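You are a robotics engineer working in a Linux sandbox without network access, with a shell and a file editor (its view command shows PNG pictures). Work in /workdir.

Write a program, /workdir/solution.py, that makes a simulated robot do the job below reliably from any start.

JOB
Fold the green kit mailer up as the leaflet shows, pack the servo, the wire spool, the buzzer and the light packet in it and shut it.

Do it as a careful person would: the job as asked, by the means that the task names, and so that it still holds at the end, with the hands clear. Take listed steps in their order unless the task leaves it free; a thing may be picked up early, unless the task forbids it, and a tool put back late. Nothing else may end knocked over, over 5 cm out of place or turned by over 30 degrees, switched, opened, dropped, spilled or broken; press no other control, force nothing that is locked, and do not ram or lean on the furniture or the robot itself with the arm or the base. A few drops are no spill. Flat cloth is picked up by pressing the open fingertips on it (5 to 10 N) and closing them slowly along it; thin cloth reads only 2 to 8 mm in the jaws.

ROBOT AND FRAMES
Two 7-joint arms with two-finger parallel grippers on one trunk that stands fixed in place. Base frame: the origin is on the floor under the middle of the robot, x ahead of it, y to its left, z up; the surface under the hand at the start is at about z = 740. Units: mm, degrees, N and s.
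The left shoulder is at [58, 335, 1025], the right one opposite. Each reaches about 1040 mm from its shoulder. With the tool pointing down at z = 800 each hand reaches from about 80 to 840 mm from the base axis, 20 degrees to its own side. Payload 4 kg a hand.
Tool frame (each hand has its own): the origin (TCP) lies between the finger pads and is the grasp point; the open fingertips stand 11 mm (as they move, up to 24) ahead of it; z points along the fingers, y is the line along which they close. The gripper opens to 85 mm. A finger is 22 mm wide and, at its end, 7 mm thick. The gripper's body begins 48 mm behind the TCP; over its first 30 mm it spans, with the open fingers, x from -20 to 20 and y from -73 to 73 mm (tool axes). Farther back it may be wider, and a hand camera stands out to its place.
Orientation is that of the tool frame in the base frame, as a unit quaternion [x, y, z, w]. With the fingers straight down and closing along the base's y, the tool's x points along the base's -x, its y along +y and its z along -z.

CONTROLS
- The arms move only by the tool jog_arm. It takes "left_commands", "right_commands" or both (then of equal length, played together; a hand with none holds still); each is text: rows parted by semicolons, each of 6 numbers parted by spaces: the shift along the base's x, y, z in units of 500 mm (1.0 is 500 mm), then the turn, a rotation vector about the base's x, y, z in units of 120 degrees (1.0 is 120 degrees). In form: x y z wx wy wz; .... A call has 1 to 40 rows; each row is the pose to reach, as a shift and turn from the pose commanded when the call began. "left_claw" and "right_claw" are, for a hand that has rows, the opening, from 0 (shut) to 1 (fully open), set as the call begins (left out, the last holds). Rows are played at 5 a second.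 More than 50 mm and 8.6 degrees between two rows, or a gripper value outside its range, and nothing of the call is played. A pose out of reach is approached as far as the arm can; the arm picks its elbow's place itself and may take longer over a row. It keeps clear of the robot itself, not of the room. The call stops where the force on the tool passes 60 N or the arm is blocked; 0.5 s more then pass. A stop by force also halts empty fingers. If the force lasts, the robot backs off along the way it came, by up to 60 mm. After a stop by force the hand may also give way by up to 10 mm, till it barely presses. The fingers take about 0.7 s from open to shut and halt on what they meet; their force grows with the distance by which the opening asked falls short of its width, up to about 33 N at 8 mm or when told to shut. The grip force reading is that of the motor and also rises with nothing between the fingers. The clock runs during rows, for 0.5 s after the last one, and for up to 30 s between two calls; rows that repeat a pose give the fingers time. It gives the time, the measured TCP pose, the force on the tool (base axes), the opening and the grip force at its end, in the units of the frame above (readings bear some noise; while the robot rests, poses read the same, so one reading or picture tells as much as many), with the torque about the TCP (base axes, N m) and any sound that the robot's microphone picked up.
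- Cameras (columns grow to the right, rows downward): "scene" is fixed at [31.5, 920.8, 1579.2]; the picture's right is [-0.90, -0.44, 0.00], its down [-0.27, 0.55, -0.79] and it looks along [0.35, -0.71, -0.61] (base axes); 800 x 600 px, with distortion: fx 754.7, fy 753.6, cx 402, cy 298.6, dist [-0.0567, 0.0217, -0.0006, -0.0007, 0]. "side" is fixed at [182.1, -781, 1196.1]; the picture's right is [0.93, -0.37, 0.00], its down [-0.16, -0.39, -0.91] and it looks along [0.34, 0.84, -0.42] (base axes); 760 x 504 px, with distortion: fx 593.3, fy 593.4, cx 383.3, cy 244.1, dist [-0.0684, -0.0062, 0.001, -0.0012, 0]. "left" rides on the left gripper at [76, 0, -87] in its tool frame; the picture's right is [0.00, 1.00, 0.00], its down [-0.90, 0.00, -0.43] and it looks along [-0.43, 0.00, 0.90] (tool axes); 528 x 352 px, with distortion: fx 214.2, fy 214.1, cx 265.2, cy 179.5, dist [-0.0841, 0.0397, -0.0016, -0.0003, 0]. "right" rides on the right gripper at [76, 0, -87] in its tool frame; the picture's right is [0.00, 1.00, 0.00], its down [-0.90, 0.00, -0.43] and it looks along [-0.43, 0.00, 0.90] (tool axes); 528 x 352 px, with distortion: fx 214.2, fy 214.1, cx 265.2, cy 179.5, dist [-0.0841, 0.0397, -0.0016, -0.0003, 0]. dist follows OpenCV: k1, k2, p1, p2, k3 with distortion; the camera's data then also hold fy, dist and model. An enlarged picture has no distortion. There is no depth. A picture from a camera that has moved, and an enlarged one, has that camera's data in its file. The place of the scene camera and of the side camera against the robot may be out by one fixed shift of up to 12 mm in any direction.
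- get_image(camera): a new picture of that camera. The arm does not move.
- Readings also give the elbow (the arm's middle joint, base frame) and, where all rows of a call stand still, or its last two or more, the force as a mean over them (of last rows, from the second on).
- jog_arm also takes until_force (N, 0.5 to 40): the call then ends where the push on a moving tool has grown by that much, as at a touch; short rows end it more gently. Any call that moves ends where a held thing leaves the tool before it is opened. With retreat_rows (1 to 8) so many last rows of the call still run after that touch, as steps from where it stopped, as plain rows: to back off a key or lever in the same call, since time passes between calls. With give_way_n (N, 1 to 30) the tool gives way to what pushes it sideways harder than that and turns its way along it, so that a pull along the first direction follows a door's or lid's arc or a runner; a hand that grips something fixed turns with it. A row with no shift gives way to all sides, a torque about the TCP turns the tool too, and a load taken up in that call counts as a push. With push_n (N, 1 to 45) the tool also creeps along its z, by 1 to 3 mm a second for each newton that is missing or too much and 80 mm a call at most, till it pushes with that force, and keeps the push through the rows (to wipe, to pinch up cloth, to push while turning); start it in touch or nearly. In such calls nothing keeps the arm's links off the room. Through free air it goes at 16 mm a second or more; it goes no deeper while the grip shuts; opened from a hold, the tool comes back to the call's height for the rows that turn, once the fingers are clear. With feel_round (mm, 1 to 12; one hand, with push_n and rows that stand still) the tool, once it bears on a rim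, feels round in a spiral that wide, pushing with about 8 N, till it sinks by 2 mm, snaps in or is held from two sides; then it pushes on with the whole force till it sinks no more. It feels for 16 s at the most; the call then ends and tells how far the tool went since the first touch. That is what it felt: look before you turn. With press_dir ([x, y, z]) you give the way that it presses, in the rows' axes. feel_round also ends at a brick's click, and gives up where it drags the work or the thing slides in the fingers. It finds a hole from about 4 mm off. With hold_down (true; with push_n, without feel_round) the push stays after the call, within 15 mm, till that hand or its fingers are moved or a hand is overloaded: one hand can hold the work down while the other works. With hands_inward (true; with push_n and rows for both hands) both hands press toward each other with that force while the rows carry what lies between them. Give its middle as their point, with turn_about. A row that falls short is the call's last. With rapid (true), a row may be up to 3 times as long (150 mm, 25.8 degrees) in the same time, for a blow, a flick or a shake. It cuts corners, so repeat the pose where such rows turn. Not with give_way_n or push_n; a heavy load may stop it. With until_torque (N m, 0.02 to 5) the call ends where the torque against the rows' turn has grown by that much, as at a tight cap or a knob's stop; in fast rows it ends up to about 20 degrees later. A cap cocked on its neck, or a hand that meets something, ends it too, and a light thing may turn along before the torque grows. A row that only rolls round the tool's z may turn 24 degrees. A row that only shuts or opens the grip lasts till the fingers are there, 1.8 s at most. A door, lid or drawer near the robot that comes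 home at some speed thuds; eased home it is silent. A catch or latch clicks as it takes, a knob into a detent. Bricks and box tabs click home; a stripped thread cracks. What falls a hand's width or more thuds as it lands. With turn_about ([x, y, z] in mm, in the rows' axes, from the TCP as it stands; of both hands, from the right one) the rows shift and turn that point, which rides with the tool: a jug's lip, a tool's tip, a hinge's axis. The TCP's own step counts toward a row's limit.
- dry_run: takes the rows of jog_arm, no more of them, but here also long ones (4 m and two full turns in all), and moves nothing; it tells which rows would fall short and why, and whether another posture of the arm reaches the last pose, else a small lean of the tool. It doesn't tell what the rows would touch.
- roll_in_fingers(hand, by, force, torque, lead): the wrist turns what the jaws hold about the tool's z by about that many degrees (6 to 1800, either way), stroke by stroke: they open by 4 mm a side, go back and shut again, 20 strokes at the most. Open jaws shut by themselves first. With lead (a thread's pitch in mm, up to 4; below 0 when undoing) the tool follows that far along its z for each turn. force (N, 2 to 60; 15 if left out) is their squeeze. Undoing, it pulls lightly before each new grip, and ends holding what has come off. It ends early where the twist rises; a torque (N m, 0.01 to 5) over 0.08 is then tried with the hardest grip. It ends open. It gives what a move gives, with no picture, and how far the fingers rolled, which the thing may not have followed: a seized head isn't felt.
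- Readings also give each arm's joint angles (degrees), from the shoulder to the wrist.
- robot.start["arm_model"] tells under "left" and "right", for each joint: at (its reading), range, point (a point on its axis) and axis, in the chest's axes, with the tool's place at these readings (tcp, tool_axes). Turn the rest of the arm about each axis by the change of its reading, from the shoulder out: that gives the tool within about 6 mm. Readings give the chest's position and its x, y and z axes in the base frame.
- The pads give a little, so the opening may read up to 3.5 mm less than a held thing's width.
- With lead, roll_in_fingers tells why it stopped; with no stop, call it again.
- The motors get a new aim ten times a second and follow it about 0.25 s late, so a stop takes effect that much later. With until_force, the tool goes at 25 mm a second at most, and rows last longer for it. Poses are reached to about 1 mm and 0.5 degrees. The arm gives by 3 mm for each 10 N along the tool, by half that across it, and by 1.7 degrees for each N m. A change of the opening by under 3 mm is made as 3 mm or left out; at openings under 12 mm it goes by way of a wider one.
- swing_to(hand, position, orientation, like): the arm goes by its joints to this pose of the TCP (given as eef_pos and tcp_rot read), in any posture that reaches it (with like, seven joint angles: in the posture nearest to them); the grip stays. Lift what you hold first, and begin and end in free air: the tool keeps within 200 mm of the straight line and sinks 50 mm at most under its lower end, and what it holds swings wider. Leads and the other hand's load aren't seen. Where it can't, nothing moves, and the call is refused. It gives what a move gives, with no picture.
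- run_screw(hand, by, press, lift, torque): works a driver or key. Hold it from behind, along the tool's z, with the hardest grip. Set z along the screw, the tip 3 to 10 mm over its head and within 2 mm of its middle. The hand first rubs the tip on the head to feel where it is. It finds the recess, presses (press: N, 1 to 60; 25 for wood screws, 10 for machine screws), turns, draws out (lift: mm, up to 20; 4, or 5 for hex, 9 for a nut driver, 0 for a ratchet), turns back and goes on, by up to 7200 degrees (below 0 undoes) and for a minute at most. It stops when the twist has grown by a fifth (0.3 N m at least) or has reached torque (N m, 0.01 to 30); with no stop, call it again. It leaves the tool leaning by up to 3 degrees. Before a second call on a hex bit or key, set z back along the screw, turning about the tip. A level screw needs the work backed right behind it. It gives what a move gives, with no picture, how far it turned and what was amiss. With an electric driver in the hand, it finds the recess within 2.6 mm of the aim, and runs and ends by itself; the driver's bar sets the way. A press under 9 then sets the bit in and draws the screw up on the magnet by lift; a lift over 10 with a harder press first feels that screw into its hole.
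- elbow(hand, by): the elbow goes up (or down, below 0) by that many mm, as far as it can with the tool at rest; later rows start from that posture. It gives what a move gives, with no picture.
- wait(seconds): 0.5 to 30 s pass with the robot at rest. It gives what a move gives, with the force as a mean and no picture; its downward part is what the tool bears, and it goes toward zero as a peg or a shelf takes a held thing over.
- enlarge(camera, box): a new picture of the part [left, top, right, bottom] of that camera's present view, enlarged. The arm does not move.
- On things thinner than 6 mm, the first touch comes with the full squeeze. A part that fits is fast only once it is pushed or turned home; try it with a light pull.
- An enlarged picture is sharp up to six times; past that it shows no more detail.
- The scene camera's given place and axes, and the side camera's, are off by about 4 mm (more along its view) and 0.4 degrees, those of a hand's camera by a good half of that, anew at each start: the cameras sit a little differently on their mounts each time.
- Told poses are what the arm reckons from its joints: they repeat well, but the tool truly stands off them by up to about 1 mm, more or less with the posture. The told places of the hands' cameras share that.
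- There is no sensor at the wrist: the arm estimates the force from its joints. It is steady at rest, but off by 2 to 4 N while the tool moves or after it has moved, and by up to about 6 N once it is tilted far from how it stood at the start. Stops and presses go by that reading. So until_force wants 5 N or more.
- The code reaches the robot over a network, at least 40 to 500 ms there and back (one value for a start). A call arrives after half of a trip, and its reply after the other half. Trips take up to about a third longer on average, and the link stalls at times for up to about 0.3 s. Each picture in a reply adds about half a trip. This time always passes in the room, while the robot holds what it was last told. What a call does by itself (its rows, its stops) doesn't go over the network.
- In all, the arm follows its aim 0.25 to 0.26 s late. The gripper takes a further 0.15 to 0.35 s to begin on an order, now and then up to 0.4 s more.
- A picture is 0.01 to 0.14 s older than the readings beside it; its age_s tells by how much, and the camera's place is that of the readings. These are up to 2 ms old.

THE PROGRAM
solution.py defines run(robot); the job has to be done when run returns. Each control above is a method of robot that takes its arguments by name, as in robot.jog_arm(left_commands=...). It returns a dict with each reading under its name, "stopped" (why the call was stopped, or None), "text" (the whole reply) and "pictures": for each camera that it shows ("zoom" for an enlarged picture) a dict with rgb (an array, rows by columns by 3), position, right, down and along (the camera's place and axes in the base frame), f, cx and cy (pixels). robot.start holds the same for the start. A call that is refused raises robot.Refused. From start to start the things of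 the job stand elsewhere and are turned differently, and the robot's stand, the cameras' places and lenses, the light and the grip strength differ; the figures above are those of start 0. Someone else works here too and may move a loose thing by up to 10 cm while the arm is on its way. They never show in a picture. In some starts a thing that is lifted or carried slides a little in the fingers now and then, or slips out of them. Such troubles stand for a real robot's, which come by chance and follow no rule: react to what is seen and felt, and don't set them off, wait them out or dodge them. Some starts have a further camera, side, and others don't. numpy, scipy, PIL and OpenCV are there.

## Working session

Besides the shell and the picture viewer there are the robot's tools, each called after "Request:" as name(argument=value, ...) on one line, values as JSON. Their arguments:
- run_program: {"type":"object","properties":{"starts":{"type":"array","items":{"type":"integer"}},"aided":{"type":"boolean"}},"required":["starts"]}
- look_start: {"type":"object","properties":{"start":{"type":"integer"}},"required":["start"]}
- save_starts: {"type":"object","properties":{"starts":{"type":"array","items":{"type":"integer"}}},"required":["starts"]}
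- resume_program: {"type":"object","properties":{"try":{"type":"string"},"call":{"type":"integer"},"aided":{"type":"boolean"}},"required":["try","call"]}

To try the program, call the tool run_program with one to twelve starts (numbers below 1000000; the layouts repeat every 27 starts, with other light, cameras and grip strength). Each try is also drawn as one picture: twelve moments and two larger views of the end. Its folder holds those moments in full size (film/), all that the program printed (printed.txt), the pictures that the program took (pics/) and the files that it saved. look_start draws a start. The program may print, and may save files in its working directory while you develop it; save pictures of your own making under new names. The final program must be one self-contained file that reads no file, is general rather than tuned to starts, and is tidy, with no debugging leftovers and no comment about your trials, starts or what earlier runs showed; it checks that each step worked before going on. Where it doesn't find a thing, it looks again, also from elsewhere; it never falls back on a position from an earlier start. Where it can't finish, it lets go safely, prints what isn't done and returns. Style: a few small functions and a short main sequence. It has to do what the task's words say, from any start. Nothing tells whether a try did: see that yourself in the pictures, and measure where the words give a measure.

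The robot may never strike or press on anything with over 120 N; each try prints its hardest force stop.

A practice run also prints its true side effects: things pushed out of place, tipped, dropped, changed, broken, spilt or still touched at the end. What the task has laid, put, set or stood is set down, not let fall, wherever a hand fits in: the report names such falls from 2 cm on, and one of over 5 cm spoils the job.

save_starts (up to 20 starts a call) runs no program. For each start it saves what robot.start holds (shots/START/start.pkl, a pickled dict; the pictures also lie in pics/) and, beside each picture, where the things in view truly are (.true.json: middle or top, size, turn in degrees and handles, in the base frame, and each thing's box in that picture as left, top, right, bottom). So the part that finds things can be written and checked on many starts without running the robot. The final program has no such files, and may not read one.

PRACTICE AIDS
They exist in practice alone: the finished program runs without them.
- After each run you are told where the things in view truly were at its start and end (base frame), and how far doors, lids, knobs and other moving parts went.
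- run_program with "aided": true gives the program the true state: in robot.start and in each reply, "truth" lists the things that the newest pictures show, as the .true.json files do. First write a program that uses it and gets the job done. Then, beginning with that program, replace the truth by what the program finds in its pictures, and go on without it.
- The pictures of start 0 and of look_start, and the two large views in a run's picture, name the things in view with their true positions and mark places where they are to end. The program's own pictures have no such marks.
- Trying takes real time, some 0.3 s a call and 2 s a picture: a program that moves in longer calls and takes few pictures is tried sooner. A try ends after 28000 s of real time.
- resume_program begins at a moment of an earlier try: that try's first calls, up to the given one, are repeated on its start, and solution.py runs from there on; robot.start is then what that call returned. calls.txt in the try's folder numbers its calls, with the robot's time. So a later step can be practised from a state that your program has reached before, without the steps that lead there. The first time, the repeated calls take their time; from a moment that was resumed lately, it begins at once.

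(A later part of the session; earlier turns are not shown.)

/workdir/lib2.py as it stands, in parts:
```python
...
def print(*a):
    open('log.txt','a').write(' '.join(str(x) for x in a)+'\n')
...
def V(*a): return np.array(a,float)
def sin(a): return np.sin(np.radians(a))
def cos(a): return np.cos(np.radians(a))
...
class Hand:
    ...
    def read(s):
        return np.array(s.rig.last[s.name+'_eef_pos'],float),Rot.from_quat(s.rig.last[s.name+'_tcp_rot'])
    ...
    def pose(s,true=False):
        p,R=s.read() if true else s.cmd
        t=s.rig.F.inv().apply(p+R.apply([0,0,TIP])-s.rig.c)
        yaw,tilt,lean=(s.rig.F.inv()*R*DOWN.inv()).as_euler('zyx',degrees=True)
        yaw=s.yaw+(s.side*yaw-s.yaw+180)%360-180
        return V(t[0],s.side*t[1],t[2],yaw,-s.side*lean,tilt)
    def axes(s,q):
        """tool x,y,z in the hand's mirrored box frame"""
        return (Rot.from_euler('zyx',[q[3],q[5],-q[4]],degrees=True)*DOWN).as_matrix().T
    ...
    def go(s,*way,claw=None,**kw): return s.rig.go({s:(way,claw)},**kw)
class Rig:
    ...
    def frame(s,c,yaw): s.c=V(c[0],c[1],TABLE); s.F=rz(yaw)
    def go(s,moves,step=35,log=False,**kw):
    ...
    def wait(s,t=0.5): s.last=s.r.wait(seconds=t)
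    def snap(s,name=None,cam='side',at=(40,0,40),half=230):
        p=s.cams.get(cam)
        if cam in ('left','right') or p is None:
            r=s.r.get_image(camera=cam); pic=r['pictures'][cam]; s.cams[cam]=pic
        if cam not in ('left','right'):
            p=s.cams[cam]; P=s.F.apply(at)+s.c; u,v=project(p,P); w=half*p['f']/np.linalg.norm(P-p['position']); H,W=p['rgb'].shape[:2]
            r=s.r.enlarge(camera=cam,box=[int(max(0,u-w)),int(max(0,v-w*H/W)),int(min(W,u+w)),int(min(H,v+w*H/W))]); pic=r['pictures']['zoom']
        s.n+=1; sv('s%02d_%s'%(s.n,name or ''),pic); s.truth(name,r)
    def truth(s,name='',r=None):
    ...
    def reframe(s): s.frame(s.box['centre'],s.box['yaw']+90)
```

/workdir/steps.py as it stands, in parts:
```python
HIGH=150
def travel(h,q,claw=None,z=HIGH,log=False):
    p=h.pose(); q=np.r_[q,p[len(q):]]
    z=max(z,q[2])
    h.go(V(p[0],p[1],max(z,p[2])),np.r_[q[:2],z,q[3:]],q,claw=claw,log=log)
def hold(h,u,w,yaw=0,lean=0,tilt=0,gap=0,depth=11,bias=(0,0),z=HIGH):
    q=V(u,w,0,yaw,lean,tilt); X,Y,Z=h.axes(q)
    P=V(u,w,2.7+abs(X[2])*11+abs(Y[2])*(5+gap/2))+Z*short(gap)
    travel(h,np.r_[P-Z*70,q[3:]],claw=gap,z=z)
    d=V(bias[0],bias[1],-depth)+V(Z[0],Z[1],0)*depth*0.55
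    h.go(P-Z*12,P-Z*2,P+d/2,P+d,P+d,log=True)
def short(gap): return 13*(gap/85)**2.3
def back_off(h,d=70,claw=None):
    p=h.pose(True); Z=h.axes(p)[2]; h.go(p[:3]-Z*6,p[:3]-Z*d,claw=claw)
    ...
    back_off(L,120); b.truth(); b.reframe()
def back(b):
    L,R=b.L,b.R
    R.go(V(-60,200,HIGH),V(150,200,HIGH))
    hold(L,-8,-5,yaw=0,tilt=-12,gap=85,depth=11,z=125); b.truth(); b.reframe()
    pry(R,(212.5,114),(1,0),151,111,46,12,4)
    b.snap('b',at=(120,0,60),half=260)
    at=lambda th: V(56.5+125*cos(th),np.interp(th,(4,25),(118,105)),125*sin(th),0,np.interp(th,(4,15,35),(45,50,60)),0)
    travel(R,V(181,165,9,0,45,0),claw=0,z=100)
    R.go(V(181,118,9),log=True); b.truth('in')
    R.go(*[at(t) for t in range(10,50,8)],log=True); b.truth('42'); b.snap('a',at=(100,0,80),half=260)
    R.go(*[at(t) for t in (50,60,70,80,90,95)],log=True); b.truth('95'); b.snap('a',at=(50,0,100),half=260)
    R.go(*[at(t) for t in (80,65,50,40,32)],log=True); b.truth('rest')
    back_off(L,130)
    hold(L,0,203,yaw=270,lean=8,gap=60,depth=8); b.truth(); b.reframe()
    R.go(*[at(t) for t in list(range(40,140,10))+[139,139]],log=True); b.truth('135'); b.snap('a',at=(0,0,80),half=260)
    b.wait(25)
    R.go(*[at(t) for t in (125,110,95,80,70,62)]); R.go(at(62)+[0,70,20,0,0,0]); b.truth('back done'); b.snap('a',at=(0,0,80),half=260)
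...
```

View /workdir/start0/pics/000_scene.png

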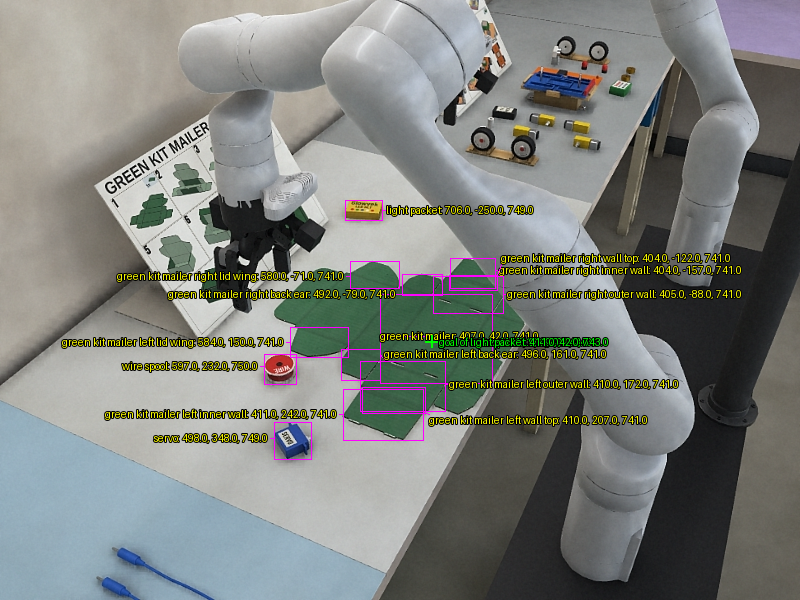

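```bash
cd /workdir && ls pics runs && ls runs/026_start24 && cat runs/026_start24/log.txt && cat mont.py last.sh
```

```text
pics:
m.png
o.png

runs:
003_start0
004_start0
005_start0
006_start0
007_start0
008_start0
009_start0
010_start0
011_start0
012_start0
013_start0
014_start0
015_start0
016_start24
017_start24
018_start24
019_start24
020_start24
021_start24
022_start24
023_start24
024_start24
025_start24
026_start24
calls.txt
film
film.png
log.txt
pics
printed.txt
s01_s.pkl
s01_s.png
s02_b.pkl
s02_b.png
s03_a.pkl
s03_a.png
s04_a.pkl
s04_a.png
s05_a.pkl
s05_a.png
s06_a.pkl
s06_a.png
solution.py
   T s box [321.0, 2.0, 742.0] yaw 1.0 tilt 0; FW 81.7
85 l -6.1 -6.0 -8.8 -0 -0 -12 F[-6  6 27] g86 j[ 46  42 -20 118  58  28  64]
   T  box [321.0, 2.0, 741.0] yaw 1.0 tilt 0; FW 81.6
93 r 179.1 100.4 -11.5 111 1 2 F[-1 -2  4] g85 j[ 16  50 -18  93  18  42  28]
95 r 173.1 98.4 -10.8 111 1 2 F[ 6  2 -1] g85 j[ 16  49 -18  94  18  41  27]
   T preload box [321.0, 2.0, 741.0] yaw 1.0 tilt 0; FW 81.6
98 r 126.2 97.6 99.0 112 1 2 F[6 0 1] g85 j[ 15  35 -22  98  14  51  26]
   T lifted box [321.0, 2.0, 741.0] yaw 1.0 tilt 0; RLW 7.5; FW 81.6; BW 34.7; L 13.7
100 r 175.6 100.3 19.9 111 1 2 F[-2 -3 -1] g85 j[ 15  47 -20  92  17  46  29]
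   T rest box [321.0, 2.0, 741.0] yaw 1.0 tilt 0; RLW 1.3; FW 81.6; BW 9.8
   T b box [321.0, 2.0, 741.0] yaw 1.0 tilt 0; FW 81.6; RLW 1.3; BW 9.8
108 r 181.6 117.4 9.0 0 45 -0 F[ 0 -1 -2] g0 j[-40  78 -66 105  41  31 151]
   T in box [323.0, 6.0, 741.0] yaw 4.0 tilt 0; RLW 6.6; FW 81.5; BW 16.0
110 r 150.3 104.7 84.3 0 60 -0 F[ 1 -2 -2] g0 j[-49  86 -77 110  36  32 156]
   T 42 box [324.0, 6.0, 741.0] yaw 4.0 tilt 0; RLW 45.7; FW 81.5; BW 34.9; L 5.8
   T a box [324.0, 6.0, 741.0] yaw 4.0 tilt 0; RLW 45.7; FW 81.5; BW 34.8; L 6.0
112 r 45.4 105.1 125.2 0 60 -0 F[ 0 -3 -3] g0 j[-56  78 -77 130  37  21 149]
   T 95 box [324.0, 6.0, 741.0] yaw 4.0 tilt 0; FW 81.5; BW 9.3
   T a box [324.0, 6.0, 741.0] yaw 4.0 tilt 0; FW 81.5; BW 9.3
114 r 162.6 104.6 65.6 0 59 -0 F[-1 -4 -2] g0 j[-48  87 -76 107  37  33 157]
   T rest box [324.0, 6.0, 741.0] yaw 4.0 tilt 0; FW 81.5; RLW 27.8; BW 9.3; L -1.7
116 l -17.3 -4.9 49.9 -0 0 -12 F[0 0 0] g85 j[ 42  34 -28 118  49  36  72] stopped in row 3 (left hand): the held thing left the tool; the commanded pose is now the measured one
128 l 0.3 202.2 -1.9 270 8 -0 F[-1  3 22] g61 j[ 12  33  -7 140 -33   6 -76]
   T  box [324.0, 6.0, 742.0] yaw 4.0 tilt 0; RLW 27.8; L -1.4; BW 10.1
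132 r -38.0 104.7 82.5 0 60 -0 F[-1 -5 -2] g0 j[-56  79 -65 140  46  10 150]
   T 135 box [324.0, 6.0, 742.0] yaw 4.0 tilt 0; FW 81.4
   T a box [324.0, 6.0, 742.0] yaw 4.0 tilt 0; FW 81.4
   T back done box [324.0, 6.0, 742.0] yaw 4.0 tilt 0; RLW 27.8
   T a box [324.0, 6.0, 742.0] yaw 4.0 tilt 0; RLW 27.8
import sys,glob,cv2,numpy as np,os,re
# usage: mont.py [run-number|-] cols width pattern...
runs=sorted(glob.glob('/workdir/runs/*'),key=lambda d:int(os.path.basename(d).split('_')[0]))
d=runs[-1] if sys.argv[1]=='-' else [r for r in runs if int(os.path.basename(r).split('_')[0])==int(sys.argv[1])][0]
cols=int(sys.argv[2]); w=int(sys.argv[3]); fs=[]
for p in sys.argv[4:]: fs+=sorted(glob.glob(d+'/'+p+'.png'))
ims=[]
for f in fs:
    im=cv2.resize(cv2.imread(f),(w,w*2//3),interpolation=cv2.INTER_AREA); cv2.putText(im,os.path.basename(f)[:-4],(4,14),0,0.5,(255,0,255),1); ims.append(im)
while len(ims)%cols: ims.append(ims[0]*0)
cv2.imwrite('/workdir/pics/m.png',np.vstack([np.hstack(ims[i:i+cols]) for i in range(0,len(ims),cols)])); print(d,len(fs))
d=$(ls -d /workdir/runs/* | sort -V | tail -1); echo $d; cut -c1-${1:-200} $d/log.txt; date
```

View /workdir/runs/026_start24/s02_b.png

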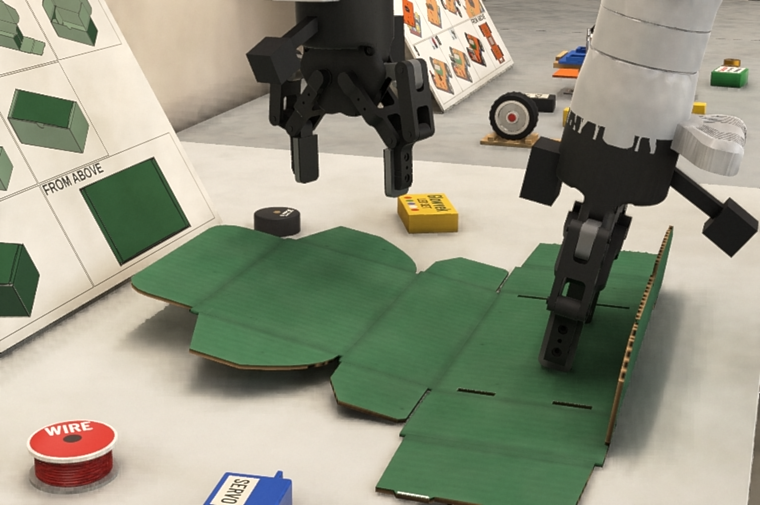

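```bash
cd /workdir && ls runs/003_start0 runs/004_start0 && python3 - <<'E'
import json
d=json.load(open('shots/0/pics/000_scene.true.json')) if False else None
import glob
f=glob.glob('shots/0/pics/*.true.json'); print(f)
for t in json.load(open(f[0]))['things']: print(t)
E
```

```text
runs/003_start0:
blank.pkl
blank.png
calls.txt
film
film.png
leaf.pkl
leaf.png
leaf_a.pkl
leaf_a.png
leaf_b.pkl
leaf_b.png
leaf_c.pkl
leaf_c.png
pics
printed.txt
solution.py

runs/004_start0:
calls.txt
film
film.png
lf.pkl
lf.png
lfz.pkl
lfz.png
pics
printed.txt
q0.pkl
q0.png
q1.pkl
q1.png
q2.pkl
q2.png
q3.pkl
q3.png
side2.pkl
side2.png
side2z.pkl
side2z.png
solution.py
top.pkl
top.png
top2.pkl
top2.png
topz.pkl
topz.png
['shots/0/pics/000_side.true.json', 'shots/0/pics/000_scene.true.json', 'shots/0/pics/000_right.true.json', 'shots/0/pics/000_left.true.json']
{'name': 'green kit mailer', 'centre': [407.0, 42.0, 741.0], 'size': [196.0, 113.0, 3.0], 'yaw': -91.0, 'tilt': 0, 'foot_top_z': [740.0, 743.0], 'box': [277, 248, 380, 316]}
{'name': 'servo', 'centre': [498.0, 348.0, 749.0], 'size': [54.0, 43.0, 19.0], 'yaw': 148.0, 'tilt': 0, 'foot_top_z': [740.0, 759.0], 'box': [311, 194, 336, 210]}
{'name': 'green kit mailer inside', 'top': [411.0, 42.0, 743.0], 'size': [152.0, 86.0], 'yaw': -91.0}
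{'name': 'wire spool', 'centre': [597.0, 232.0, 750.0], 'size': [48.0, 48.0, 20.0], 'yaw': 51.0, 'tilt': 0, 'foot_top_z': [740.0, 760.0], 'box': [377, 205, 401, 224]}
{'name': 'buzzer', 'centre': [467.0, -369.0, 748.0], 'size': [42.0, 42.0, 17.0], 'yaw': 72.0, 'tilt': 0, 'foot_top_z': [740.0, 757.0], 'box': [471, 414, 512, 454]}
{'name': 'light packet', 'centre': [706.0, -250.0, 749.0], 'size': [70.0, 45.0, 18.0], 'yaw': -162.0, 'tilt': 0, 'foot_top_z': [740.0, 758.0], 'box': [567, 307, 626, 351]}
{'name': 'green kit mailer right back ear', 'centre': [492.0, -79.0, 741.0], 'handles': [[488.0, -98.0, 741.0]], 'moves': 'turns', 'axis': [-1.0, 0.02, 0.0], 'pivot': [494.0, -54.0, 741.0], 'now': 0.0, 'shut_open': [90.0, 0.0], 'box': [381, 292, 422, 317]}
{'name': 'green kit mailer left back ear', 'centre': [496.0, 161.0, 741.0], 'handles': [[492.0, 180.0, 741.0]], 'moves': 'turns', 'axis': [1.0, -0.02, 0.0], 'pivot': [498.0, 136.0, 741.0], 'now': 0.0, 'shut_open': [90.0, 0.0], 'box': [335, 233, 373, 248]}
{'name': 'green kit mailer left inner wall', 'centre': [411.0, 242.0, 741.0], 'handles': [[411.0, 265.0, 741.0]], 'moves': 'turns', 'axis': [1.0, -0.02, 0.0], 'pivot': [410.0, 211.0, 741.0], 'now': 0.0, 'shut_open': [90.0, 0.0], 'box': [267, 221, 328, 242]}
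{'name': 'green kit mailer right inner wall', 'centre': [404.0, -157.0, 741.0], 'handles': [[404.0, -180.0, 741.0]], 'moves': 'turns', 'axis': [-1.0, 0.02, 0.0], 'pivot': [404.0, -126.0, 741.0], 'now': 0.0, 'shut_open': [90.0, 0.0], 'box': [320, 325, 410, 367]}
{'name': 'green kit mailer left lid wing', 'centre': [584.0, 150.0, 741.0], 'handles': [[596.0, 172.0, 741.0]], 'moves': 'turns', 'axis': [1.0, -0.02, 0.0], 'pivot': [582.0, 127.0, 741.0], 'now': 0.0, 'shut_open': [90.0, 0.0], 'box': [376, 226, 427, 244]}
{'name': 'green kit mailer right wall top', 'centre': [404.0, -122.0, 741.0], 'moves': 'turns', 'axis': [-1.0, 0.02, 0.0], 'pivot': [405.0, -119.0, 741.0], 'now': 0.0, 'shut_open': [90.0, 0.0], 'box': [319, 322, 395, 341]}
{'name': 'green kit mailer right lid wing', 'centre': [580.0, -71.0, 741.0], 'handles': [[591.0, -94.0, 741.0]], 'moves': 'turns', 'axis': [-1.0, 0.02, 0.0], 'pivot': [579.0, -47.0, 741.0], 'now': 0.0, 'shut_open': [90.0, 0.0], 'box': [417, 278, 480, 301]}
{'name': 'green kit mailer left wall top', 'centre': [410.0, 207.0, 741.0], 'moves': 'turns', 'axis': [1.0, -0.02, 0.0], 'pivot': [410.0, 204.0, 741.0], 'now': 0.0, 'shut_open': [90.0, 0.0], 'box': [271, 233, 329, 242]}
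{'name': 'green kit mailer right outer wall', 'centre': [405.0, -88.0, 741.0], 'moves': 'turns', 'axis': [-1.0, 0.02, 0.0], 'pivot': [406.0, -56.0, 741.0], 'now': -0.0, 'shut_open': [90.0, 0.0], 'box': [305, 300, 396, 339]}
{'name': 'green kit mailer left outer wall', 'centre': [410.0, 172.0, 741.0], 'moves': 'turns', 'axis': [1.0, -0.02, 0.0], 'pivot': [409.0, 141.0, 741.0], 'now': -0.0, 'shut_open': [90.0, 0.0], 'box': [269, 234, 340, 258]}
```

View /workdir/runs/004_start0/lfz.png

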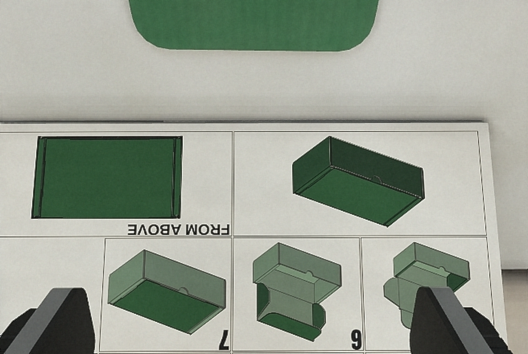

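View /workdir/runs/004_start0/topz.png

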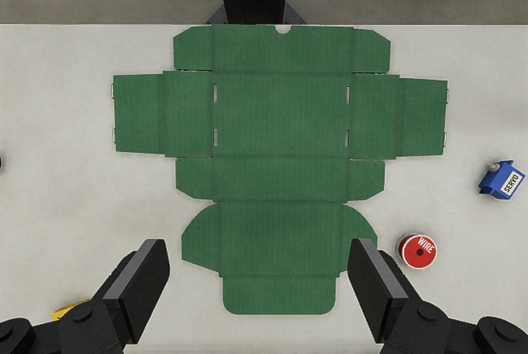

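```bash
cd /workdir && cp steps.py steps_b.py && python3 - <<'E'
s=open('steps.py').read()
i=s.index('def back(b):')
s=s[:i]+'''def pad(h,P,ang,gap,toward):
    """pose that puts the tip corner of one finger's pad at P"""
    X,Y,Z=h.axes(V(0,0,0,*ang))
    return np.r_[P-np.sign(Y@toward)*Y*gap/2+Z*short(gap),ang]
def carry(b,x,y,yaw,hs):
    old={h:h.pose() for h in hs}; b.frame((x,y),yaw)
    b.go({h:([q,q],None) for h,q in old.items()},step=12,log=True); b.truth('carried')
def back(b):
    L,R=b.L,b.R
    R.go(V(-60,200,HIGH),V(150,200,HIGH))
    hold(L,-8,22,yaw=0,tilt=-12,gap=85,depth=11,z=125); b.truth(); b.reframe()
    def at(th,out=0,z=0):
        ps=th+np.interp(th,(0,30,90,130),(0,13,13,3))
        deep=np.interp(th,(35,60,90,125),(0,18,22,62)); pre=np.interp(th,(35,60),(4,0))
        u=56.5+63.5*cos(th)+92.5*cos(ps); zz=63.5*sin(th)+92.5*sin(ps)
        if ps<90: P=V(u-pre+out,114,zz-deep+z)
        else: P=V(u-deep*cos(ps)+out,np.interp(th,(90,125),(114,102)),zz-deep*sin(ps)+z)
        return pad(R,P,(90+20*cos(min(ps,90)),17*sin(min(ps,90))*min(1,th/45)+0.9,2.4),85,V(1,0,0))
    travel(R,at(0,11,30),claw=85)
    R.go(*[at(0,11,z) for z in (12,4,-2,-2)],log=True)
    z0=R.pose(True)[2]-at(0)[2]-0.3
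    R.go(at(0,9,z0),at(0,0,z0),at(0,0,z0),step=4,log=True); b.truth('preload')
    R.go(*[at(t,0,z0) for t in np.linspace(0,35,13)[1:]],log=True); b.truth('35')
    R.go(*[at(t,0,z0) for t in (40,45,50,55,60)],log=True); b.truth('60'); b.snap('a',at=(60,0,100),half=260)
    R.go(*[at(t,0,z0) for t in (67,74,80,85)],log=True); b.truth('85'); b.snap('a',at=(60,0,100),half=260)
    R.go(*[at(t,0,z0) for t in (75,65,60)],at(60,15,-10),at(60,40,-25),at(60,60,-35),log=True); b.truth('rest'); b.snap('a',at=(60,0,100),half=260)
    carry(b,400,0,0,(L,R))
    back_off(L,130); back_off(L,10)
    hold(L,0,203,yaw=270,lean=8,gap=60,depth=8); b.truth(); b.reframe()
    R.go(at(60,40,-25),at(60,15,-10),*[at(t,0,z0) for t in list(range(60,140,8))+[139,139]],log=True); b.truth('135'); b.snap('a',at=(0,0,80),half=260)
    b.wait(25)
    R.go(*[at(t,0,z0) for t in (125,115,105,95,85,75,65)]); R.go(at(65,5,50)); b.truth('back done'); b.snap('a',at=(0,0,80),half=260)
def run(robot):
    b=Rig(robot); b.L.yaw=180; b.snap('s',at=(60,0,30),half=300); b.reframe()
    back(b)
'''
open('steps.py','w').write(s)
E
cat lib2.py steps.py > solution.py
```

```text
(no output)
```

Request:
resume_program(try="019_start24", call=23, aided=true)

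```text
start 24: the program ran to its end; ended at 154 s after 27 calls; force stops 1, the hardest at 60 N; side effects: kit mailer left inner is still touched; picture: runs/027_start24/film.png
truly, at the start (base frame, mm): green kit mailer middle [317.0, 10.0, 741.0], turned -89.0 degrees; servo middle [415.0, 286.0, 749.0], turned 97.0 degrees; green kit mailer inside top [321.0, 11.0, 743.0], turned -89.0 degrees; wire spool middle [531.0, 265.0, 750.0], turned -140.0 degrees; buzzer middle [606.0, -196.0, 748.0], turned 93.0 degrees; light packet middle [487.0, -267.0, 749.0], turned 116.0 degrees; green kit mailer right lid wing middle [493.0, -97.0, 741.0], turned to 0.0 degrees (shut 90.0, open 0.0); green kit mailer left lid wing middle [490.0, 123.0, 741.0], turned to 0.0 degrees (shut 90.0, open 0.0); green kit mailer right back ear middle [405.0, -108.0, 741.0], turned to 0.0 degrees (shut 90.0, open 0.0); green kit mailer left back ear middle [402.0, 132.0, 741.0], turned to 0.0 degrees (shut 90.0, open 0.0); green kit mailer right inner wall middle [319.0, -189.0, 741.0], turned to 0.0 degrees (shut 90.0, open 0.0); green kit mailer right wall top middle [319.0, -154.0, 741.0], turned to 0.0 degrees (shut 90.0, open 0.0); green kit mailer left inner wall middle [314.0, 210.0, 741.0], turned to 0.0 degrees (shut 90.0, open 0.0); green kit mailer right outer wall middle [318.0, -120.0, 741.0], turned to -0.0 degrees (shut 90.0, open 0.0); green kit mailer left wall top middle [314.0, 175.0, 741.0], turned to 0.0 degrees (shut 90.0, open 0.0); green kit mailer lid middle [491.0, 13.0, 741.0], turned to -0.0 degrees (shut 90.0, open 0.0)
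truly, at the end (base frame, mm): green kit mailer middle [325.0, 1.0, 742.0], turned -90.0 degrees; servo middle [415.0, 286.0, 749.0], turned 97.0 degrees; green kit mailer inside top [329.0, 1.0, 743.0], turned -90.0 degrees; wire spool middle [531.0, 265.0, 750.0], turned -140.0 degrees; buzzer middle [606.0, -196.0, 748.0], turned 93.0 degrees; light packet middle [487.0, -267.0, 749.0], turned 116.0 degrees; green kit mailer left inner wall middle [325.0, 200.0, 742.0], turned to -0.0 degrees (shut 90.0, open 0.0); green kit mailer left wall top middle [325.0, 166.0, 742.0], turned to 0.0 degrees (shut 90.0, open 0.0); green kit mailer left back ear middle [412.0, 121.0, 742.0], turned to 0.0 degrees (shut 90.0, open 0.0); green kit mailer left outer wall middle [325.0, 131.0, 742.0], turned to -0.0 degrees (shut 90.0, open 0.0); green kit mailer left lid wing middle [500.0, 111.0, 742.0], turned to 0.0 degrees (shut 90.0, open 0.0); green kit mailer left front ear middle [264.0, 121.0, 771.0], turned to -0.9 degrees (shut 90.0, open 0.0); green kit mailer right back ear middle [412.0, -119.0, 742.0], turned to 0.2 degrees (shut 90.0, open 0.0); green kit mailer right outer wall middle [325.0, -129.0, 742.0], turned to 0.4 degrees (shut 90.0, open 0.0); green kit mailer right front ear middle [264.0, -119.0, 771.0], turned to -0.9 degrees (shut 90.0, open 0.0); green kit mailer back wall middle [413.0, 1.0, 742.0], turned to 0.5 degrees (shut 90.0, open 0.0)
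truly, parts that move: green kit mailer right lid wing turns from 90 (shut) to 0 (open) degrees: 0 at the start, 0 to 0.8 on the way, 0.7 at the end; green kit mailer left lid wing turns from 90 (shut) to 0 (open) degrees: 0 at the start, 0 to 0 on the way, 0 at the end; green kit mailer right back ear turns from 90 (shut) to 0 (open) degrees: 0 at the start, 0 to 0.2 on the way, 0.2 at the end; green kit mailer left back ear turns from 90 (shut) to 0 (open) degrees: 0 at the start, 0 to 0 on the way, 0 at the end; green kit mailer right inner wall turns from 90 (shut) to 0 (open) degrees: 0 at the start, -0.1 to 0 on the way, -0.1 at the end; green kit mailer right wall top turns from 90 (shut) to 0 (open) degrees: 0 at the start, 0 to 0.7 on the way, 0.4 at the end; green kit mailer left inner wall turns from 90 (shut) to 0 (open) degrees: 0 at the start, -0.1 to 0 on the way, -0 at the end; green kit mailer right outer wall turns from 90 (shut) to 0 (open) degrees: -0 at the start, -0 to 0.5 on the way, 0.4 at the end
```

```bash
cd /workdir && ./last.sh && python3 mont.py - 3 500 's0[2-9]*'
```

```text
/workdir/runs/027_start24
   T s box [321.0, 2.0, 742.0] yaw 1.0 tilt 0; FW 81.7
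85 l -5.8 21.6 -8.6 -0 -0 -12 F[-4  5 27] g86 j[ 46  40 -18 123  62  25  62]
   T  box [321.0, 2.0, 741.0] yaw 1.0 tilt 0; FW 81.6
93 r 179.5 99.0 -11.8 110 1 2 F[-2 -2  2] g85 j[ 16  50 -18  92  18  42  29]
95 r 171.6 99.5 -11.4 110 1 2 F[ 6 -2 -1] g85 j[ 16  49 -18  94  18  41  28]
   T preload box [321.0, 2.0, 741.0] yaw 0.0 tilt 0; FW 81.6
98 r 124.4 101.3 95.1 104 11 2 F[ 0 -2 -2] g85 j[  2  35 -32 104  10  43  42]
   T 35 box [321.0, 2.0, 741.0] yaw 0.0 tilt 0; FW 81.6
100 r 72.5 106.2 115.3 96 17 2 F[-2 -2 -2] g85 j[-10  30 -42 114   5  37  55]
   T 60 box [321.0, 2.0, 741.0] yaw 0.0 tilt 0; FW 81.6
   T a box [321.0, 2.0, 741.0] yaw 0.0 tilt 0; FW 81.6
102 r 9.1 110.2 122.3 90 17 2 F[-2 -3 -1] g85 j[-15  24 -48 124   3  32  59]
   T 85 box [321.0, 2.0, 741.0] yaw 0.0 tilt 0; FW 81.6
   T a box [321.0, 2.0, 741.0] yaw 0.0 tilt 0; FW 81.6
104 r 132.6 106.0 80.6 96 17 3 F[-2 -2  0] g85 j[ -7  39 -37 106  10  38  56]
   T rest box [321.0, 2.0, 741.0] yaw 0.0 tilt 0; FW 81.6
   T a box [321.0, 2.0, 741.0] yaw 0.0 tilt 0; FW 81.6
106 l -81.1 22.3 -8.3 1 -1 -11 F[-1  2  3] g86 j[ 44  40 -20 122  60  26  65] r 63.5 102.9 81.4 95 17 3 F[-1 -2 -3] g85 j[ -7  40 -37 104  10  39  56] stopped in row 3 (left hand): the force on the to
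   T carried box [325.0, 1.0, 741.0] yaw 0.0 tilt 0; FW 81.5
120 l -1.8 202.1 -3.8 270 8 1 F[-6  3 19] g63 j[ 16  36   4 124 -31  21 -74]
   T  box [325.0, 1.0, 742.0] yaw 0.0 tilt 0
124 r -59.6 98.7 48.8 90 18 2 F[-2 -2  0] g85 j[  3  29 -36 139   7   8  49]
   T 135 box [325.0, 1.0, 742.0] yaw 0.0 tilt 0; FW 81.5
   T a box [325.0, 1.0, 742.0] yaw 0.0 tilt 0; FW 81.5
   T back done box [325.0, 1.0, 742.0] yaw 0.0 tilt 0
   T a box [325.0, 1.0, 742.0] yaw 0.0 tilt 0
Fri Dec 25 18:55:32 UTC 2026
/workdir/runs/027_start24 5
```

View /workdir/pics/m.png

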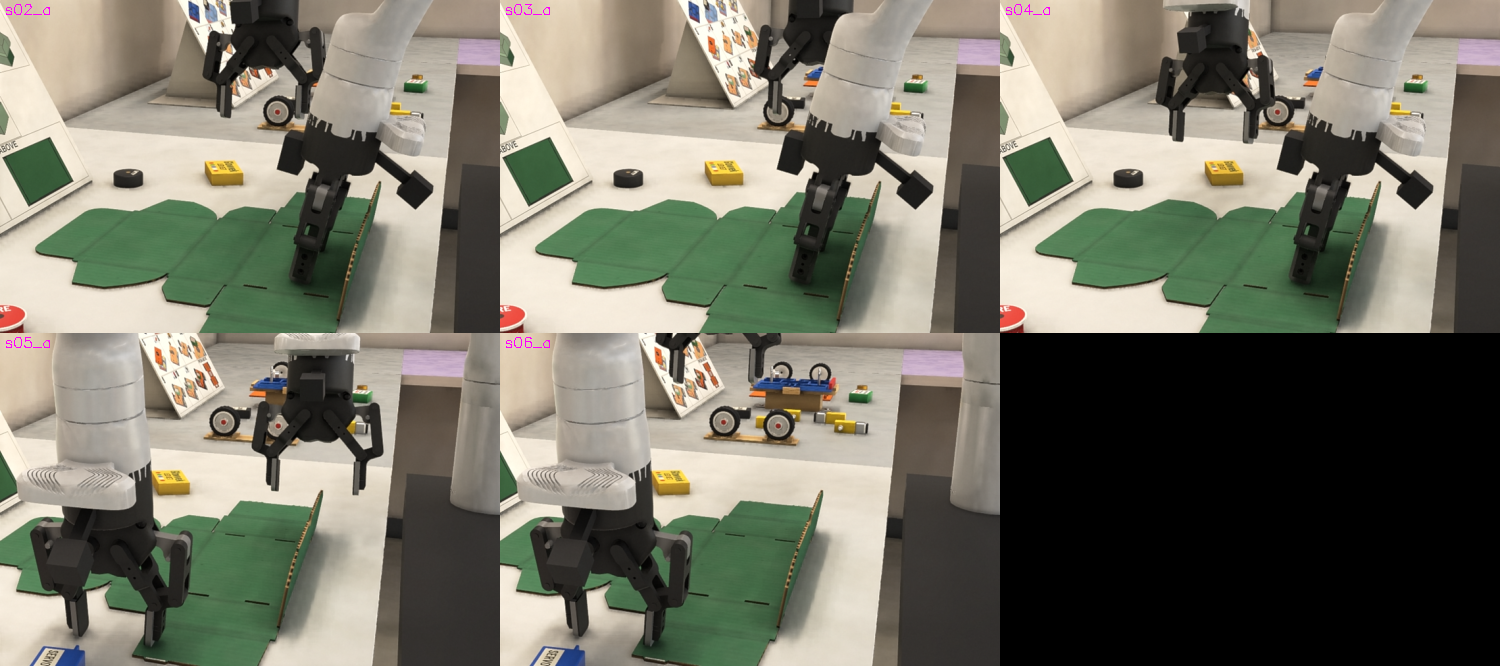

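```bash
cd /workdir && python3 - <<'E'
s=open('steps.py').read()
i=s.index('def back(b):')
s=s[:i]+'''def back(b):
    L,R=b.L,b.R
    R.go(V(-60,200,HIGH),V(150,200,HIGH))
    hold(L,-8,-22,yaw=0,tilt=-12,gap=85,depth=11,z=125); b.truth(); b.reframe()
    def at(th,out=0,z=0):
        ps=th+np.interp(th,(0,30,90,130),(0,13,13,3))
        deep=np.interp(th,(35,60,90,125),(0,18,22,62)); pre=np.interp(th,(35,60),(5,0))
        u=56.5+63.5*cos(th)+92.5*cos(ps); zz=63.5*sin(th)+92.5*sin(ps)
        yaw=np.interp(th,(0,35,80),(110,106,90)); n=V(sin(yaw),-cos(yaw),0)
        if ps<90: P=V(u,114,zz-deep+z)+n*(out-pre)
        else: P=V(u-deep*cos(ps)+out,np.interp(th,(90,125),(114,102)),zz-deep*sin(ps)+z)
        return pad(R,P,(yaw,np.interp(th,(35,70),(0.9,17)),2.4),85,V(1,0,0))
    travel(R,at(0,12,30),claw=85)
    R.go(*[at(0,12,z) for z in (12,4,-2,-2)],log=True)
    z0=R.pose(True)[2]-at(0)[2]-0.3
    R.go(at(0,10,z0),at(0,0,z0),at(0,0,z0),step=4,log=True); b.truth('preload'); print(R.pose(True)-R.pose())
    R.go(*[at(t,0,z0) for t in np.linspace(0,35,13)[1:]],log=True); b.truth('35')
    R.go(*[at(t,0,z0) for t in (40,45,50,55,60,65,70)],log=True); b.truth('70'); b.snap('a',at=(60,0,100),half=260)
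    R.go(*[at(t,0,z0) for t in (60,50,40,35)],at(35,8,-10),log=True); b.truth('rest'); b.snap('a',at=(60,0,100),half=260)
    back_off(L,130); back_off(L,10)
    hold(L,0,203,yaw=270,lean=8,gap=60,depth=8); b.truth(); b.reframe()
    R.go(*[at(t,0,z0-8) for t in (40,48)],*[at(t,0,z0) for t in range(56,100,8)],log=True); b.truth('96')
    R.go(*[at(t,0,z0) for t in (104,112,120,128,135,139,139)],log=True); b.truth('135'); b.snap('a',at=(0,0,80),half=260)
    b.wait(25)
    R.go(*[at(t,0,z0) for t in (125,115,105,95,85,75,65)]); R.go(at(65,5,50)); b.truth('back done'); b.snap('a',at=(0,0,80),half=260)
def run(robot):
    b=Rig(robot); b.L.yaw=180; b.snap('s',at=(60,0,30),half=300); b.reframe()
    back(b)
'''
open('steps.py','w').write(s)
E
cat lib2.py steps.py > solution.py
```

```text
(no output)
```

Request:
resume_program(try="019_start24", call=23, aided=true)

```text
start 24: the program ran to its end; ended at 153 s after 25 calls; force stops 0; side effects: kit mailer left inner is still touched; picture: runs/028_start24/film.png
truly, at the start (base frame, mm): green kit mailer middle [317.0, 10.0, 741.0], turned -89.0 degrees; servo middle [415.0, 286.0, 749.0], turned 97.0 degrees; green kit mailer inside top [321.0, 11.0, 743.0], turned -89.0 degrees; wire spool middle [531.0, 265.0, 750.0], turned -140.0 degrees; buzzer middle [606.0, -196.0, 748.0], turned 93.0 degrees; light packet middle [487.0, -267.0, 749.0], turned 116.0 degrees; green kit mailer right lid wing middle [493.0, -97.0, 741.0], turned to 0.0 degrees (shut 90.0, open 0.0); green kit mailer left lid wing middle [490.0, 123.0, 741.0], turned to 0.0 degrees (shut 90.0, open 0.0); green kit mailer right back ear middle [405.0, -108.0, 741.0], turned to 0.0 degrees (shut 90.0, open 0.0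); green kit mailer left back ear middle [402.0, 132.0, 741.0], turned to 0.0 degrees (shut 90.0, open 0.0); green kit mailer right inner wall middle [319.0, -189.0, 741.0], turned to 0.0 degrees (shut 90.0, open 0.0); green kit mailer right wall top middle [319.0, -154.0, 741.0], turned to 0.0 degrees (shut 90.0, open 0.0); green kit mailer left inner wall middle [314.0, 210.0, 741.0], turned to 0.0 degrees (shut 90.0, open 0.0); green kit mailer right outer wall middle [318.0, -120.0, 741.0], turned to -0.0 degrees (shut 90.0, open 0.0); green kit mailer left wall top middle [314.0, 175.0, 741.0], turned to 0.0 degrees (shut 90.0, open 0.0); green kit mailer lid middle [491.0, 13.0, 741.0], turned to -0.0 degrees (shut 90.0, open 0.0)
truly, at the end (base frame, mm): green kit mailer middle [321.0, 2.0, 742.0], turned -90.0 degrees; servo middle [415.0, 286.0, 749.0], turned 97.0 degrees; green kit mailer inside top [325.0, 2.0, 743.0], turned -90.0 degrees; wire spool middle [531.0, 265.0, 750.0], turned -140.0 degrees; buzzer middle [606.0, -196.0, 748.0], turned 93.0 degrees; light packet middle [487.0, -267.0, 749.0], turned 116.0 degrees; green kit mailer left inner wall middle [319.0, 201.0, 741.0], turned to 0.2 degrees (shut 90.0, open 0.0); green kit mailer left wall top middle [320.0, 167.0, 741.0], turned to -0.1 degrees (shut 90.0, open 0.0); green kit mailer left outer wall middle [320.0, 132.0, 742.0], turned to -0.1 degrees (shut 90.0, open 0.0); green kit mailer left front ear middle [259.0, 121.0, 771.0], turned to -0.9 degrees (shut 90.0, open 0.0); green kit mailer left back ear middle [406.0, 123.0, 746.0], turned to 0.0 degrees (shut 90.0, open 0.0); green kit mailer right back ear middle [408.0, -117.0, 746.0], turned to 0.0 degrees (shut 90.0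, open 0.0); green kit mailer right lid wing middle [493.0, -107.0, 769.0], turned to 0.5 degrees (shut 90.0, open 0.0); green kit mailer left lid wing middle [491.0, 114.0, 769.0], turned to -0.0 degrees (shut 90.0, open 0.0); green kit mailer right outer wall middle [322.0, -128.0, 742.0], turned to 0.0 degrees (shut 90.0, open 0.0); green kit mailer right front ear middle [261.0, -118.0, 771.0], turned to -0.9 degrees (shut 90.0, open 0.0)
truly, parts that move: green kit mailer right lid wing turns from 90 (shut) to 0 (open) degrees: 0 at the start, 0 to 5.9 on the way, 0.5 at the end; green kit mailer left lid wing turns from 90 (shut) to 0 (open) degrees: 0 at the start, 0 to 0 on the way, -0 at the end; green kit mailer right back ear turns from 90 (shut) to 0 (open) degrees: 0 at the start, 0 to 0 on the way, 0 at the end; green kit mailer left back ear turns from 90 (shut) to 0 (open) degrees: 0 at the start, 0 to 0 on the way, 0 at the end; green kit mailer right inner wall turns from 90 (shut) to 0 (open) degrees: 0 at the start, 0 to 0 on the way, -0 at the end; green kit mailer right wall top turns from 90 (shut) to 0 (open) degrees: 0 at the start, 0 to 0.7 on the way, 0.7 at the end; green kit mailer left inner wall turns from 90 (shut) to 0 (open) degrees: 0 at the start, 0 to 0.2 on the way, 0.2 at the end; green kit mailer right outer wall turns from 90 (shut) to 0 (open) degrees: -0 at the start, -0 to -0 on the way, 0 at the end
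```

```bash
cd /workdir && ./last.sh && python3 mont.py - 2 500 's0[2-9]*'
```

```text
/workdir/runs/028_start24
   T s box [321.0, 2.0, 742.0] yaw 1.0 tilt 0; FW 81.7
85 l -5.2 -22.6 -8.6 -0 0 -12 F[-4  6 26] g86 j[ 47  43 -21 115  56  30  66]
   T  box [321.0, 2.0, 741.0] yaw 1.0 tilt 0; FW 81.7
93 r 178.8 101.7 -11.5 110 1 2 F[-1 -2  3] g85 j[ 15  50 -18  93  18  42  29]
95 r 172.3 98.5 -10.4 110 1 2 F[ 6  0 -1] g85 j[ 16  49 -18  94  18  41  28]
   T preload box [321.0, 2.0, 741.0] yaw 1.0 tilt 0; FW 81.6
[ 4.90090618  0.8880212   1.39807139  0.39731022  0.22272258 -0.38578971]
98 r 128.4 101.1 95.8 107 1 2 F[7 0 1] g85 j[ 14  35 -23  98  15  51  31]
   T 35 box [321.0, 2.0, 741.0] yaw 1.0 tilt 0; RLW 5.9; FW 81.6; BW 32.9; L 14.6
100 r 46.5 107.5 121.9 94 17 2 F[-1  0  0] g85 j[-10  26 -42 118   3  36  58]
   T 70 box [321.0, 2.0, 741.0] yaw 1.0 tilt 0; FW 81.6; BW 7.6
   T a box [321.0, 2.0, 741.0] yaw 1.0 tilt 0; FW 81.6; BW 7.6
103 r 131.8 102.8 84.1 106 1 2 F[-1  0 -1] g85 j[ 14  37 -23  98  15  50  32]
   T rest box [321.0, 2.0, 741.0] yaw 1.0 tilt 0; FW 81.6; BW 7.6; L 10.3
   T a box [321.0, 2.0, 741.0] yaw 1.0 tilt 0; FW 81.6; BW 7.6; L 10.3
118 l 0.0 201.5 -2.2 270 8 -0 F[-3  1 26] g61 j[ 12  33  -7 140 -35   6 -74]
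   T  box [321.0, 2.0, 742.0] yaw 1.0 tilt 0; L 10.4; BW 8.5
121 r -12.4 108.5 113.0 90 17 2 F[ 0 -2 -2] g85 j[-11  23 -46 128   1  29  59]
   T 96 box [321.0, 2.0, 742.0] yaw 0.0 tilt 0
123 r -59.0 98.3 49.0 90 17 2 F[ 0 -2 -2] g85 j[  4  29 -35 139   5   9  51]
   T 135 box [321.0, 2.0, 742.0] yaw 0.0 tilt 0; FW 81.6
   T a box [321.0, 2.0, 742.0] yaw 0.0 tilt 0; FW 81.6
   T back done box [321.0, 2.0, 742.0] yaw 0.0 tilt 0
   T a box [321.0, 2.0, 742.0] yaw 0.0 tilt 0
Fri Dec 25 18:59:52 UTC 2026
/workdir/runs/028_start24 4
```

View /workdir/pics/m.png

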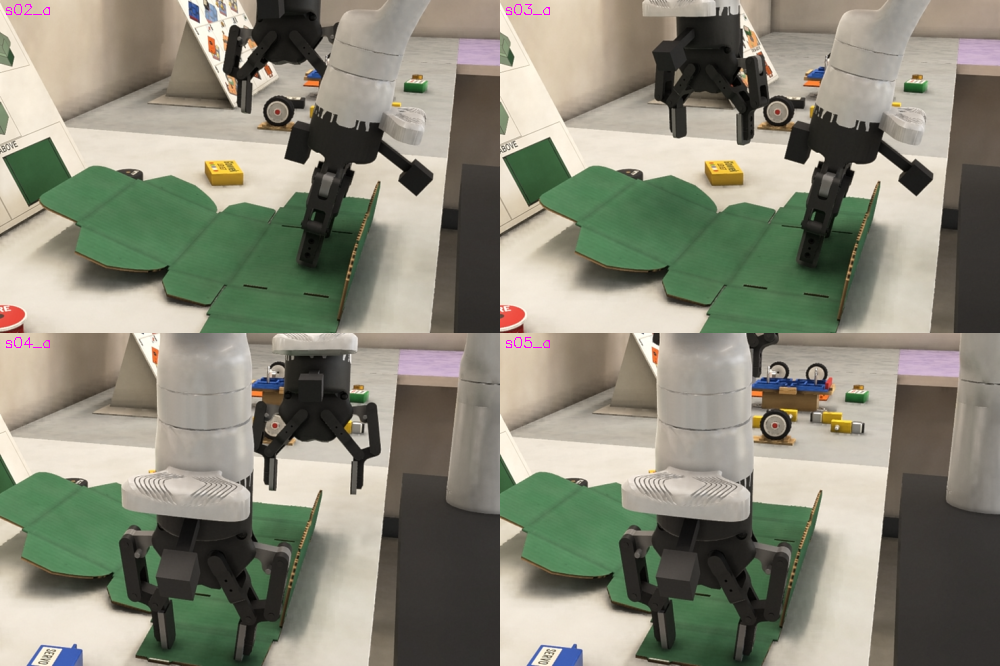

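```bash
cd /workdir && python3 - <<'E'
s=open('steps.py').read()
i=s.index('def back(b):')
s=s[:i]+'''def back(b):
    L,R=b.L,b.R
    R.go(V(-60,200,HIGH),V(150,200,HIGH))
    hold(L,-8,-15,yaw=0,tilt=-12,gap=85,depth=11,z=125); b.truth(); b.reframe()
    def at(th,out=0,z=0,deep=0,l=None):
        ps=th+(np.interp(th,(0,30,90,130),(0,13,13,3)) if l is None else l)
        if deep: deep=np.interp(th,(90,125),(deep,62))
        pre=np.interp(th,(25,55),(5,0)) if deep else 5
        u=56.5+63.5*cos(th)+92.5*cos(ps); zz=63.5*sin(th)+92.5*sin(ps)
        yaw=np.interp(th,(0,35,80),(110,106,90)); n=V(sin(yaw),-cos(yaw),0)
        if ps<90: P=V(u,114,zz-deep+z)+n*(out-pre)
        else: P=V(u-deep*cos(ps)+out,np.interp(th,(90,125),(114,102)),zz-deep*sin(ps)+z)
        return pad(R,P,(yaw,np.interp(th,(40,80),(0.9,15)),2.4),85,V(1,0,0))
    travel(R,at(0,12,30),claw=85)
    R.go(*[at(0,12,z) for z in (12,4,-2,-2)],log=True)
    z0=R.pose(True)[2]-at(0)[2]-0.3
    R.go(at(0,10,z0),at(0,0,z0),at(0,0,z0),step=4,log=True); b.truth('preload'); print(R.pose(True)-R.pose())
    R.go(*[at(t,0,z0) for t in np.linspace(0,35,13)[1:]],log=True); b.truth('35')
    R.go(*[at(t,0,z0) for t in (29,23,17,12,9)],at(9,5,z0),at(9,12,z0),log=True); b.truth('rest')
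    R.go(at(9,12,z0,20,0),at(9,5,z0,20,0),at(9,0,z0,20,0),at(9,0,z0,20,0),log=True); b.truth('pre2'); print(R.pose(True)-R.pose())
    R.go(*[at(t,0,z0,20,min(13,(t-9)*0.8)) for t in range(12,41,4)],log=True); b.truth('40')
    R.go(*[at(t,0,z0,20) for t in (45,50,55,60,65,70)],log=True); b.truth('70'); b.snap('a',at=(60,0,100),half=260)
    R.go(*[at(t,0,z0,20,l) for t,l in ((60,10),(50,6),(42,3),(36,0))],at(36,8,z0,20,0),log=True); b.truth('rest'); b.snap('a',at=(60,0,100),half=260)
    back_off(L,130); back_off(L,10)
    hold(L,0,203,yaw=270,lean=8,gap=60,depth=8); b.truth(); b.reframe()
    R.go(*[at(t,0,z0,20,l) for t,l in ((36,0),(42,3),(50,6),(60,10))],*[at(t,0,z0,20) for t in range(70,100,8)],log=True); b.truth('96')
    R.go(*[at(t,0,z0,20) for t in (102,110,118,126,133,139,139)],log=True); b.truth('135'); b.snap('a',at=(0,0,80),half=260)
    b.wait(25)
    R.go(*[at(t,0,z0,20) for t in (125,115,105,95,85,75,65)]); R.go(at(65,5,50)); b.truth('back done'); b.snap('a',at=(0,0,80),half=260)
def run(robot):
    b=Rig(robot); b.L.yaw=180; b.snap('s',at=(60,0,30),half=300); b.reframe()
    back(b)
'''
open('steps.py','w').write(s)
E
cat lib2.py steps.py > solution.py
```

```text
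(no output)
```

Request:
resume_program(try="019_start24", call=23, aided=true)

```text
start 24: the program ran to its end; ended at 158 s after 28 calls; force stops 0; side effects: kit mailer left inner is still touched; picture: runs/029_start24/film.png
truly, at the start (base frame, mm): green kit mailer middle [317.0, 10.0, 741.0], turned -89.0 degrees; servo middle [415.0, 286.0, 749.0], turned 97.0 degrees; green kit mailer inside top [321.0, 11.0, 743.0], turned -89.0 degrees; wire spool middle [531.0, 265.0, 750.0], turned -140.0 degrees; buzzer middle [606.0, -196.0, 748.0], turned 93.0 degrees; light packet middle [487.0, -267.0, 749.0], turned 116.0 degrees; green kit mailer right lid wing middle [493.0, -97.0, 741.0], turned to 0.0 degrees (shut 90.0, open 0.0); green kit mailer left lid wing middle [490.0, 123.0, 741.0], turned to 0.0 degrees (shut 90.0, open 0.0); green kit mailer right back ear middle [405.0, -108.0, 741.0], turned to 0.0 degrees (shut 90.0, open 0.0); green kit mailer left back ear middle [402.0, 132.0, 741.0], turned to 0.0 degrees (shut 90.0, open 0.0); green kit mailer right inner wall middle [319.0, -189.0, 741.0], turned to 0.0 degrees (shut 90.0, open 0.0); green kit mailer right wall top middle [319.0, -154.0, 741.0], turned to 0.0 degrees (shut 90.0, open 0.0); green kit mailer left inner wall middle [314.0, 210.0, 741.0], turned to 0.0 degrees (shut 90.0, open 0.0); green kit mailer right outer wall middle [318.0, -120.0, 741.0], turned to -0.0 degrees (shut 90.0, open 0.0); green kit mailer left wall top middle [314.0, 175.0, 741.0], turned to 0.0 degrees (shut 90.0, open 0.0); green kit mailer lid middle [491.0, 13.0, 741.0], turned to -0.0 degrees (shut 90.0, open 0.0)
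truly, at the end (base frame, mm): green kit mailer middle [314.0, 4.0, 742.0], turned -91.0 degrees; servo middle [415.0, 286.0, 749.0], turned 97.0 degrees; green kit mailer inside top [318.0, 4.0, 743.0], turned -91.0 degrees; wire spool middle [531.0, 265.0, 750.0], turned -140.0 degrees; buzzer middle [606.0, -196.0, 748.0], turned 93.0 degrees; light packet middle [487.0, -267.0, 749.0], turned 116.0 degrees; green kit mailer left inner wall middle [318.0, 203.0, 741.0], turned to 0.4 degrees (shut 90.0, open 0.0); green kit mailer left wall top middle [317.0, 169.0, 741.0], turned to -0.4 degrees (shut 90.0, open 0.0); green kit mailer left outer wall middle [316.0, 134.0, 742.0], turned to -0.0 degrees (shut 90.0, open 0.0); green kit mailer right lid wing middle [391.0, -107.0, 858.0], turned to 1.5 degrees (shut 90.0, open 0.0); green kit mailer left front ear middle [255.0, 125.0, 771.0], turned to -0.9 degrees (shut 90.0, open 0.0); green kit mailer left back ear middle [379.0, 123.0, 771.0], turned to -1.4 degrees (shut 90.0, open 0.0); green kit mailer tuck flap middle [409.0, 2.0, 938.0], turned to 0.0 degrees (shut 90.0, open 0.0); green kit mailer lid middle [393.0, 3.0, 857.0], turned to 1.3 degrees (shut 90.0, open 0.0); green kit mailer left lid wing middle [396.0, 113.0, 858.0], turned to 0.0 degrees (shut 90.0, open 0.0); green kit mailer right back ear middle [375.0, -117.0, 771.0], turned to -1.4 degrees (shut 90.0, open 0.0)
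truly, parts that move: green kit mailer right lid wing turns from 90 (shut) to 0 (open) degrees: 0 at the start, 0 to 10.3 on the way, 1.5 at the end; green kit mailer left lid wing turns from 90 (shut) to 0 (open) degrees: 0 at the start, 0 to 0 on the way, 0 at the end; green kit mailer right back ear turns from 90 (shut) to 0 (open) degrees: 0 at the start, -1.4 to 0 on the way, -1.4 at the end; green kit mailer left back ear turns from 90 (shut) to 0 (open) degrees: 0 at the start, -1.4 to 0 on the way, -1.4 at the end; green kit mailer right inner wall turns from 90 (shut) to 0 (open) degrees: 0 at the start, 0 to 0 on the way, 0 at the end; green kit mailer right wall top turns from 90 (shut) to 0 (open) degrees: 0 at the start, 0 to 0.7 on the way, 0.6 at the end; green kit mailer left inner wall turns from 90 (shut) to 0 (open) degrees: 0 at the start, 0 to 0.4 on the way, 0.4 at the end; green kit mailer right outer wall turns from 90 (shut) to 0 (open) degrees: -0 at the start, -0 to -0 on the way, 0 at the end
```

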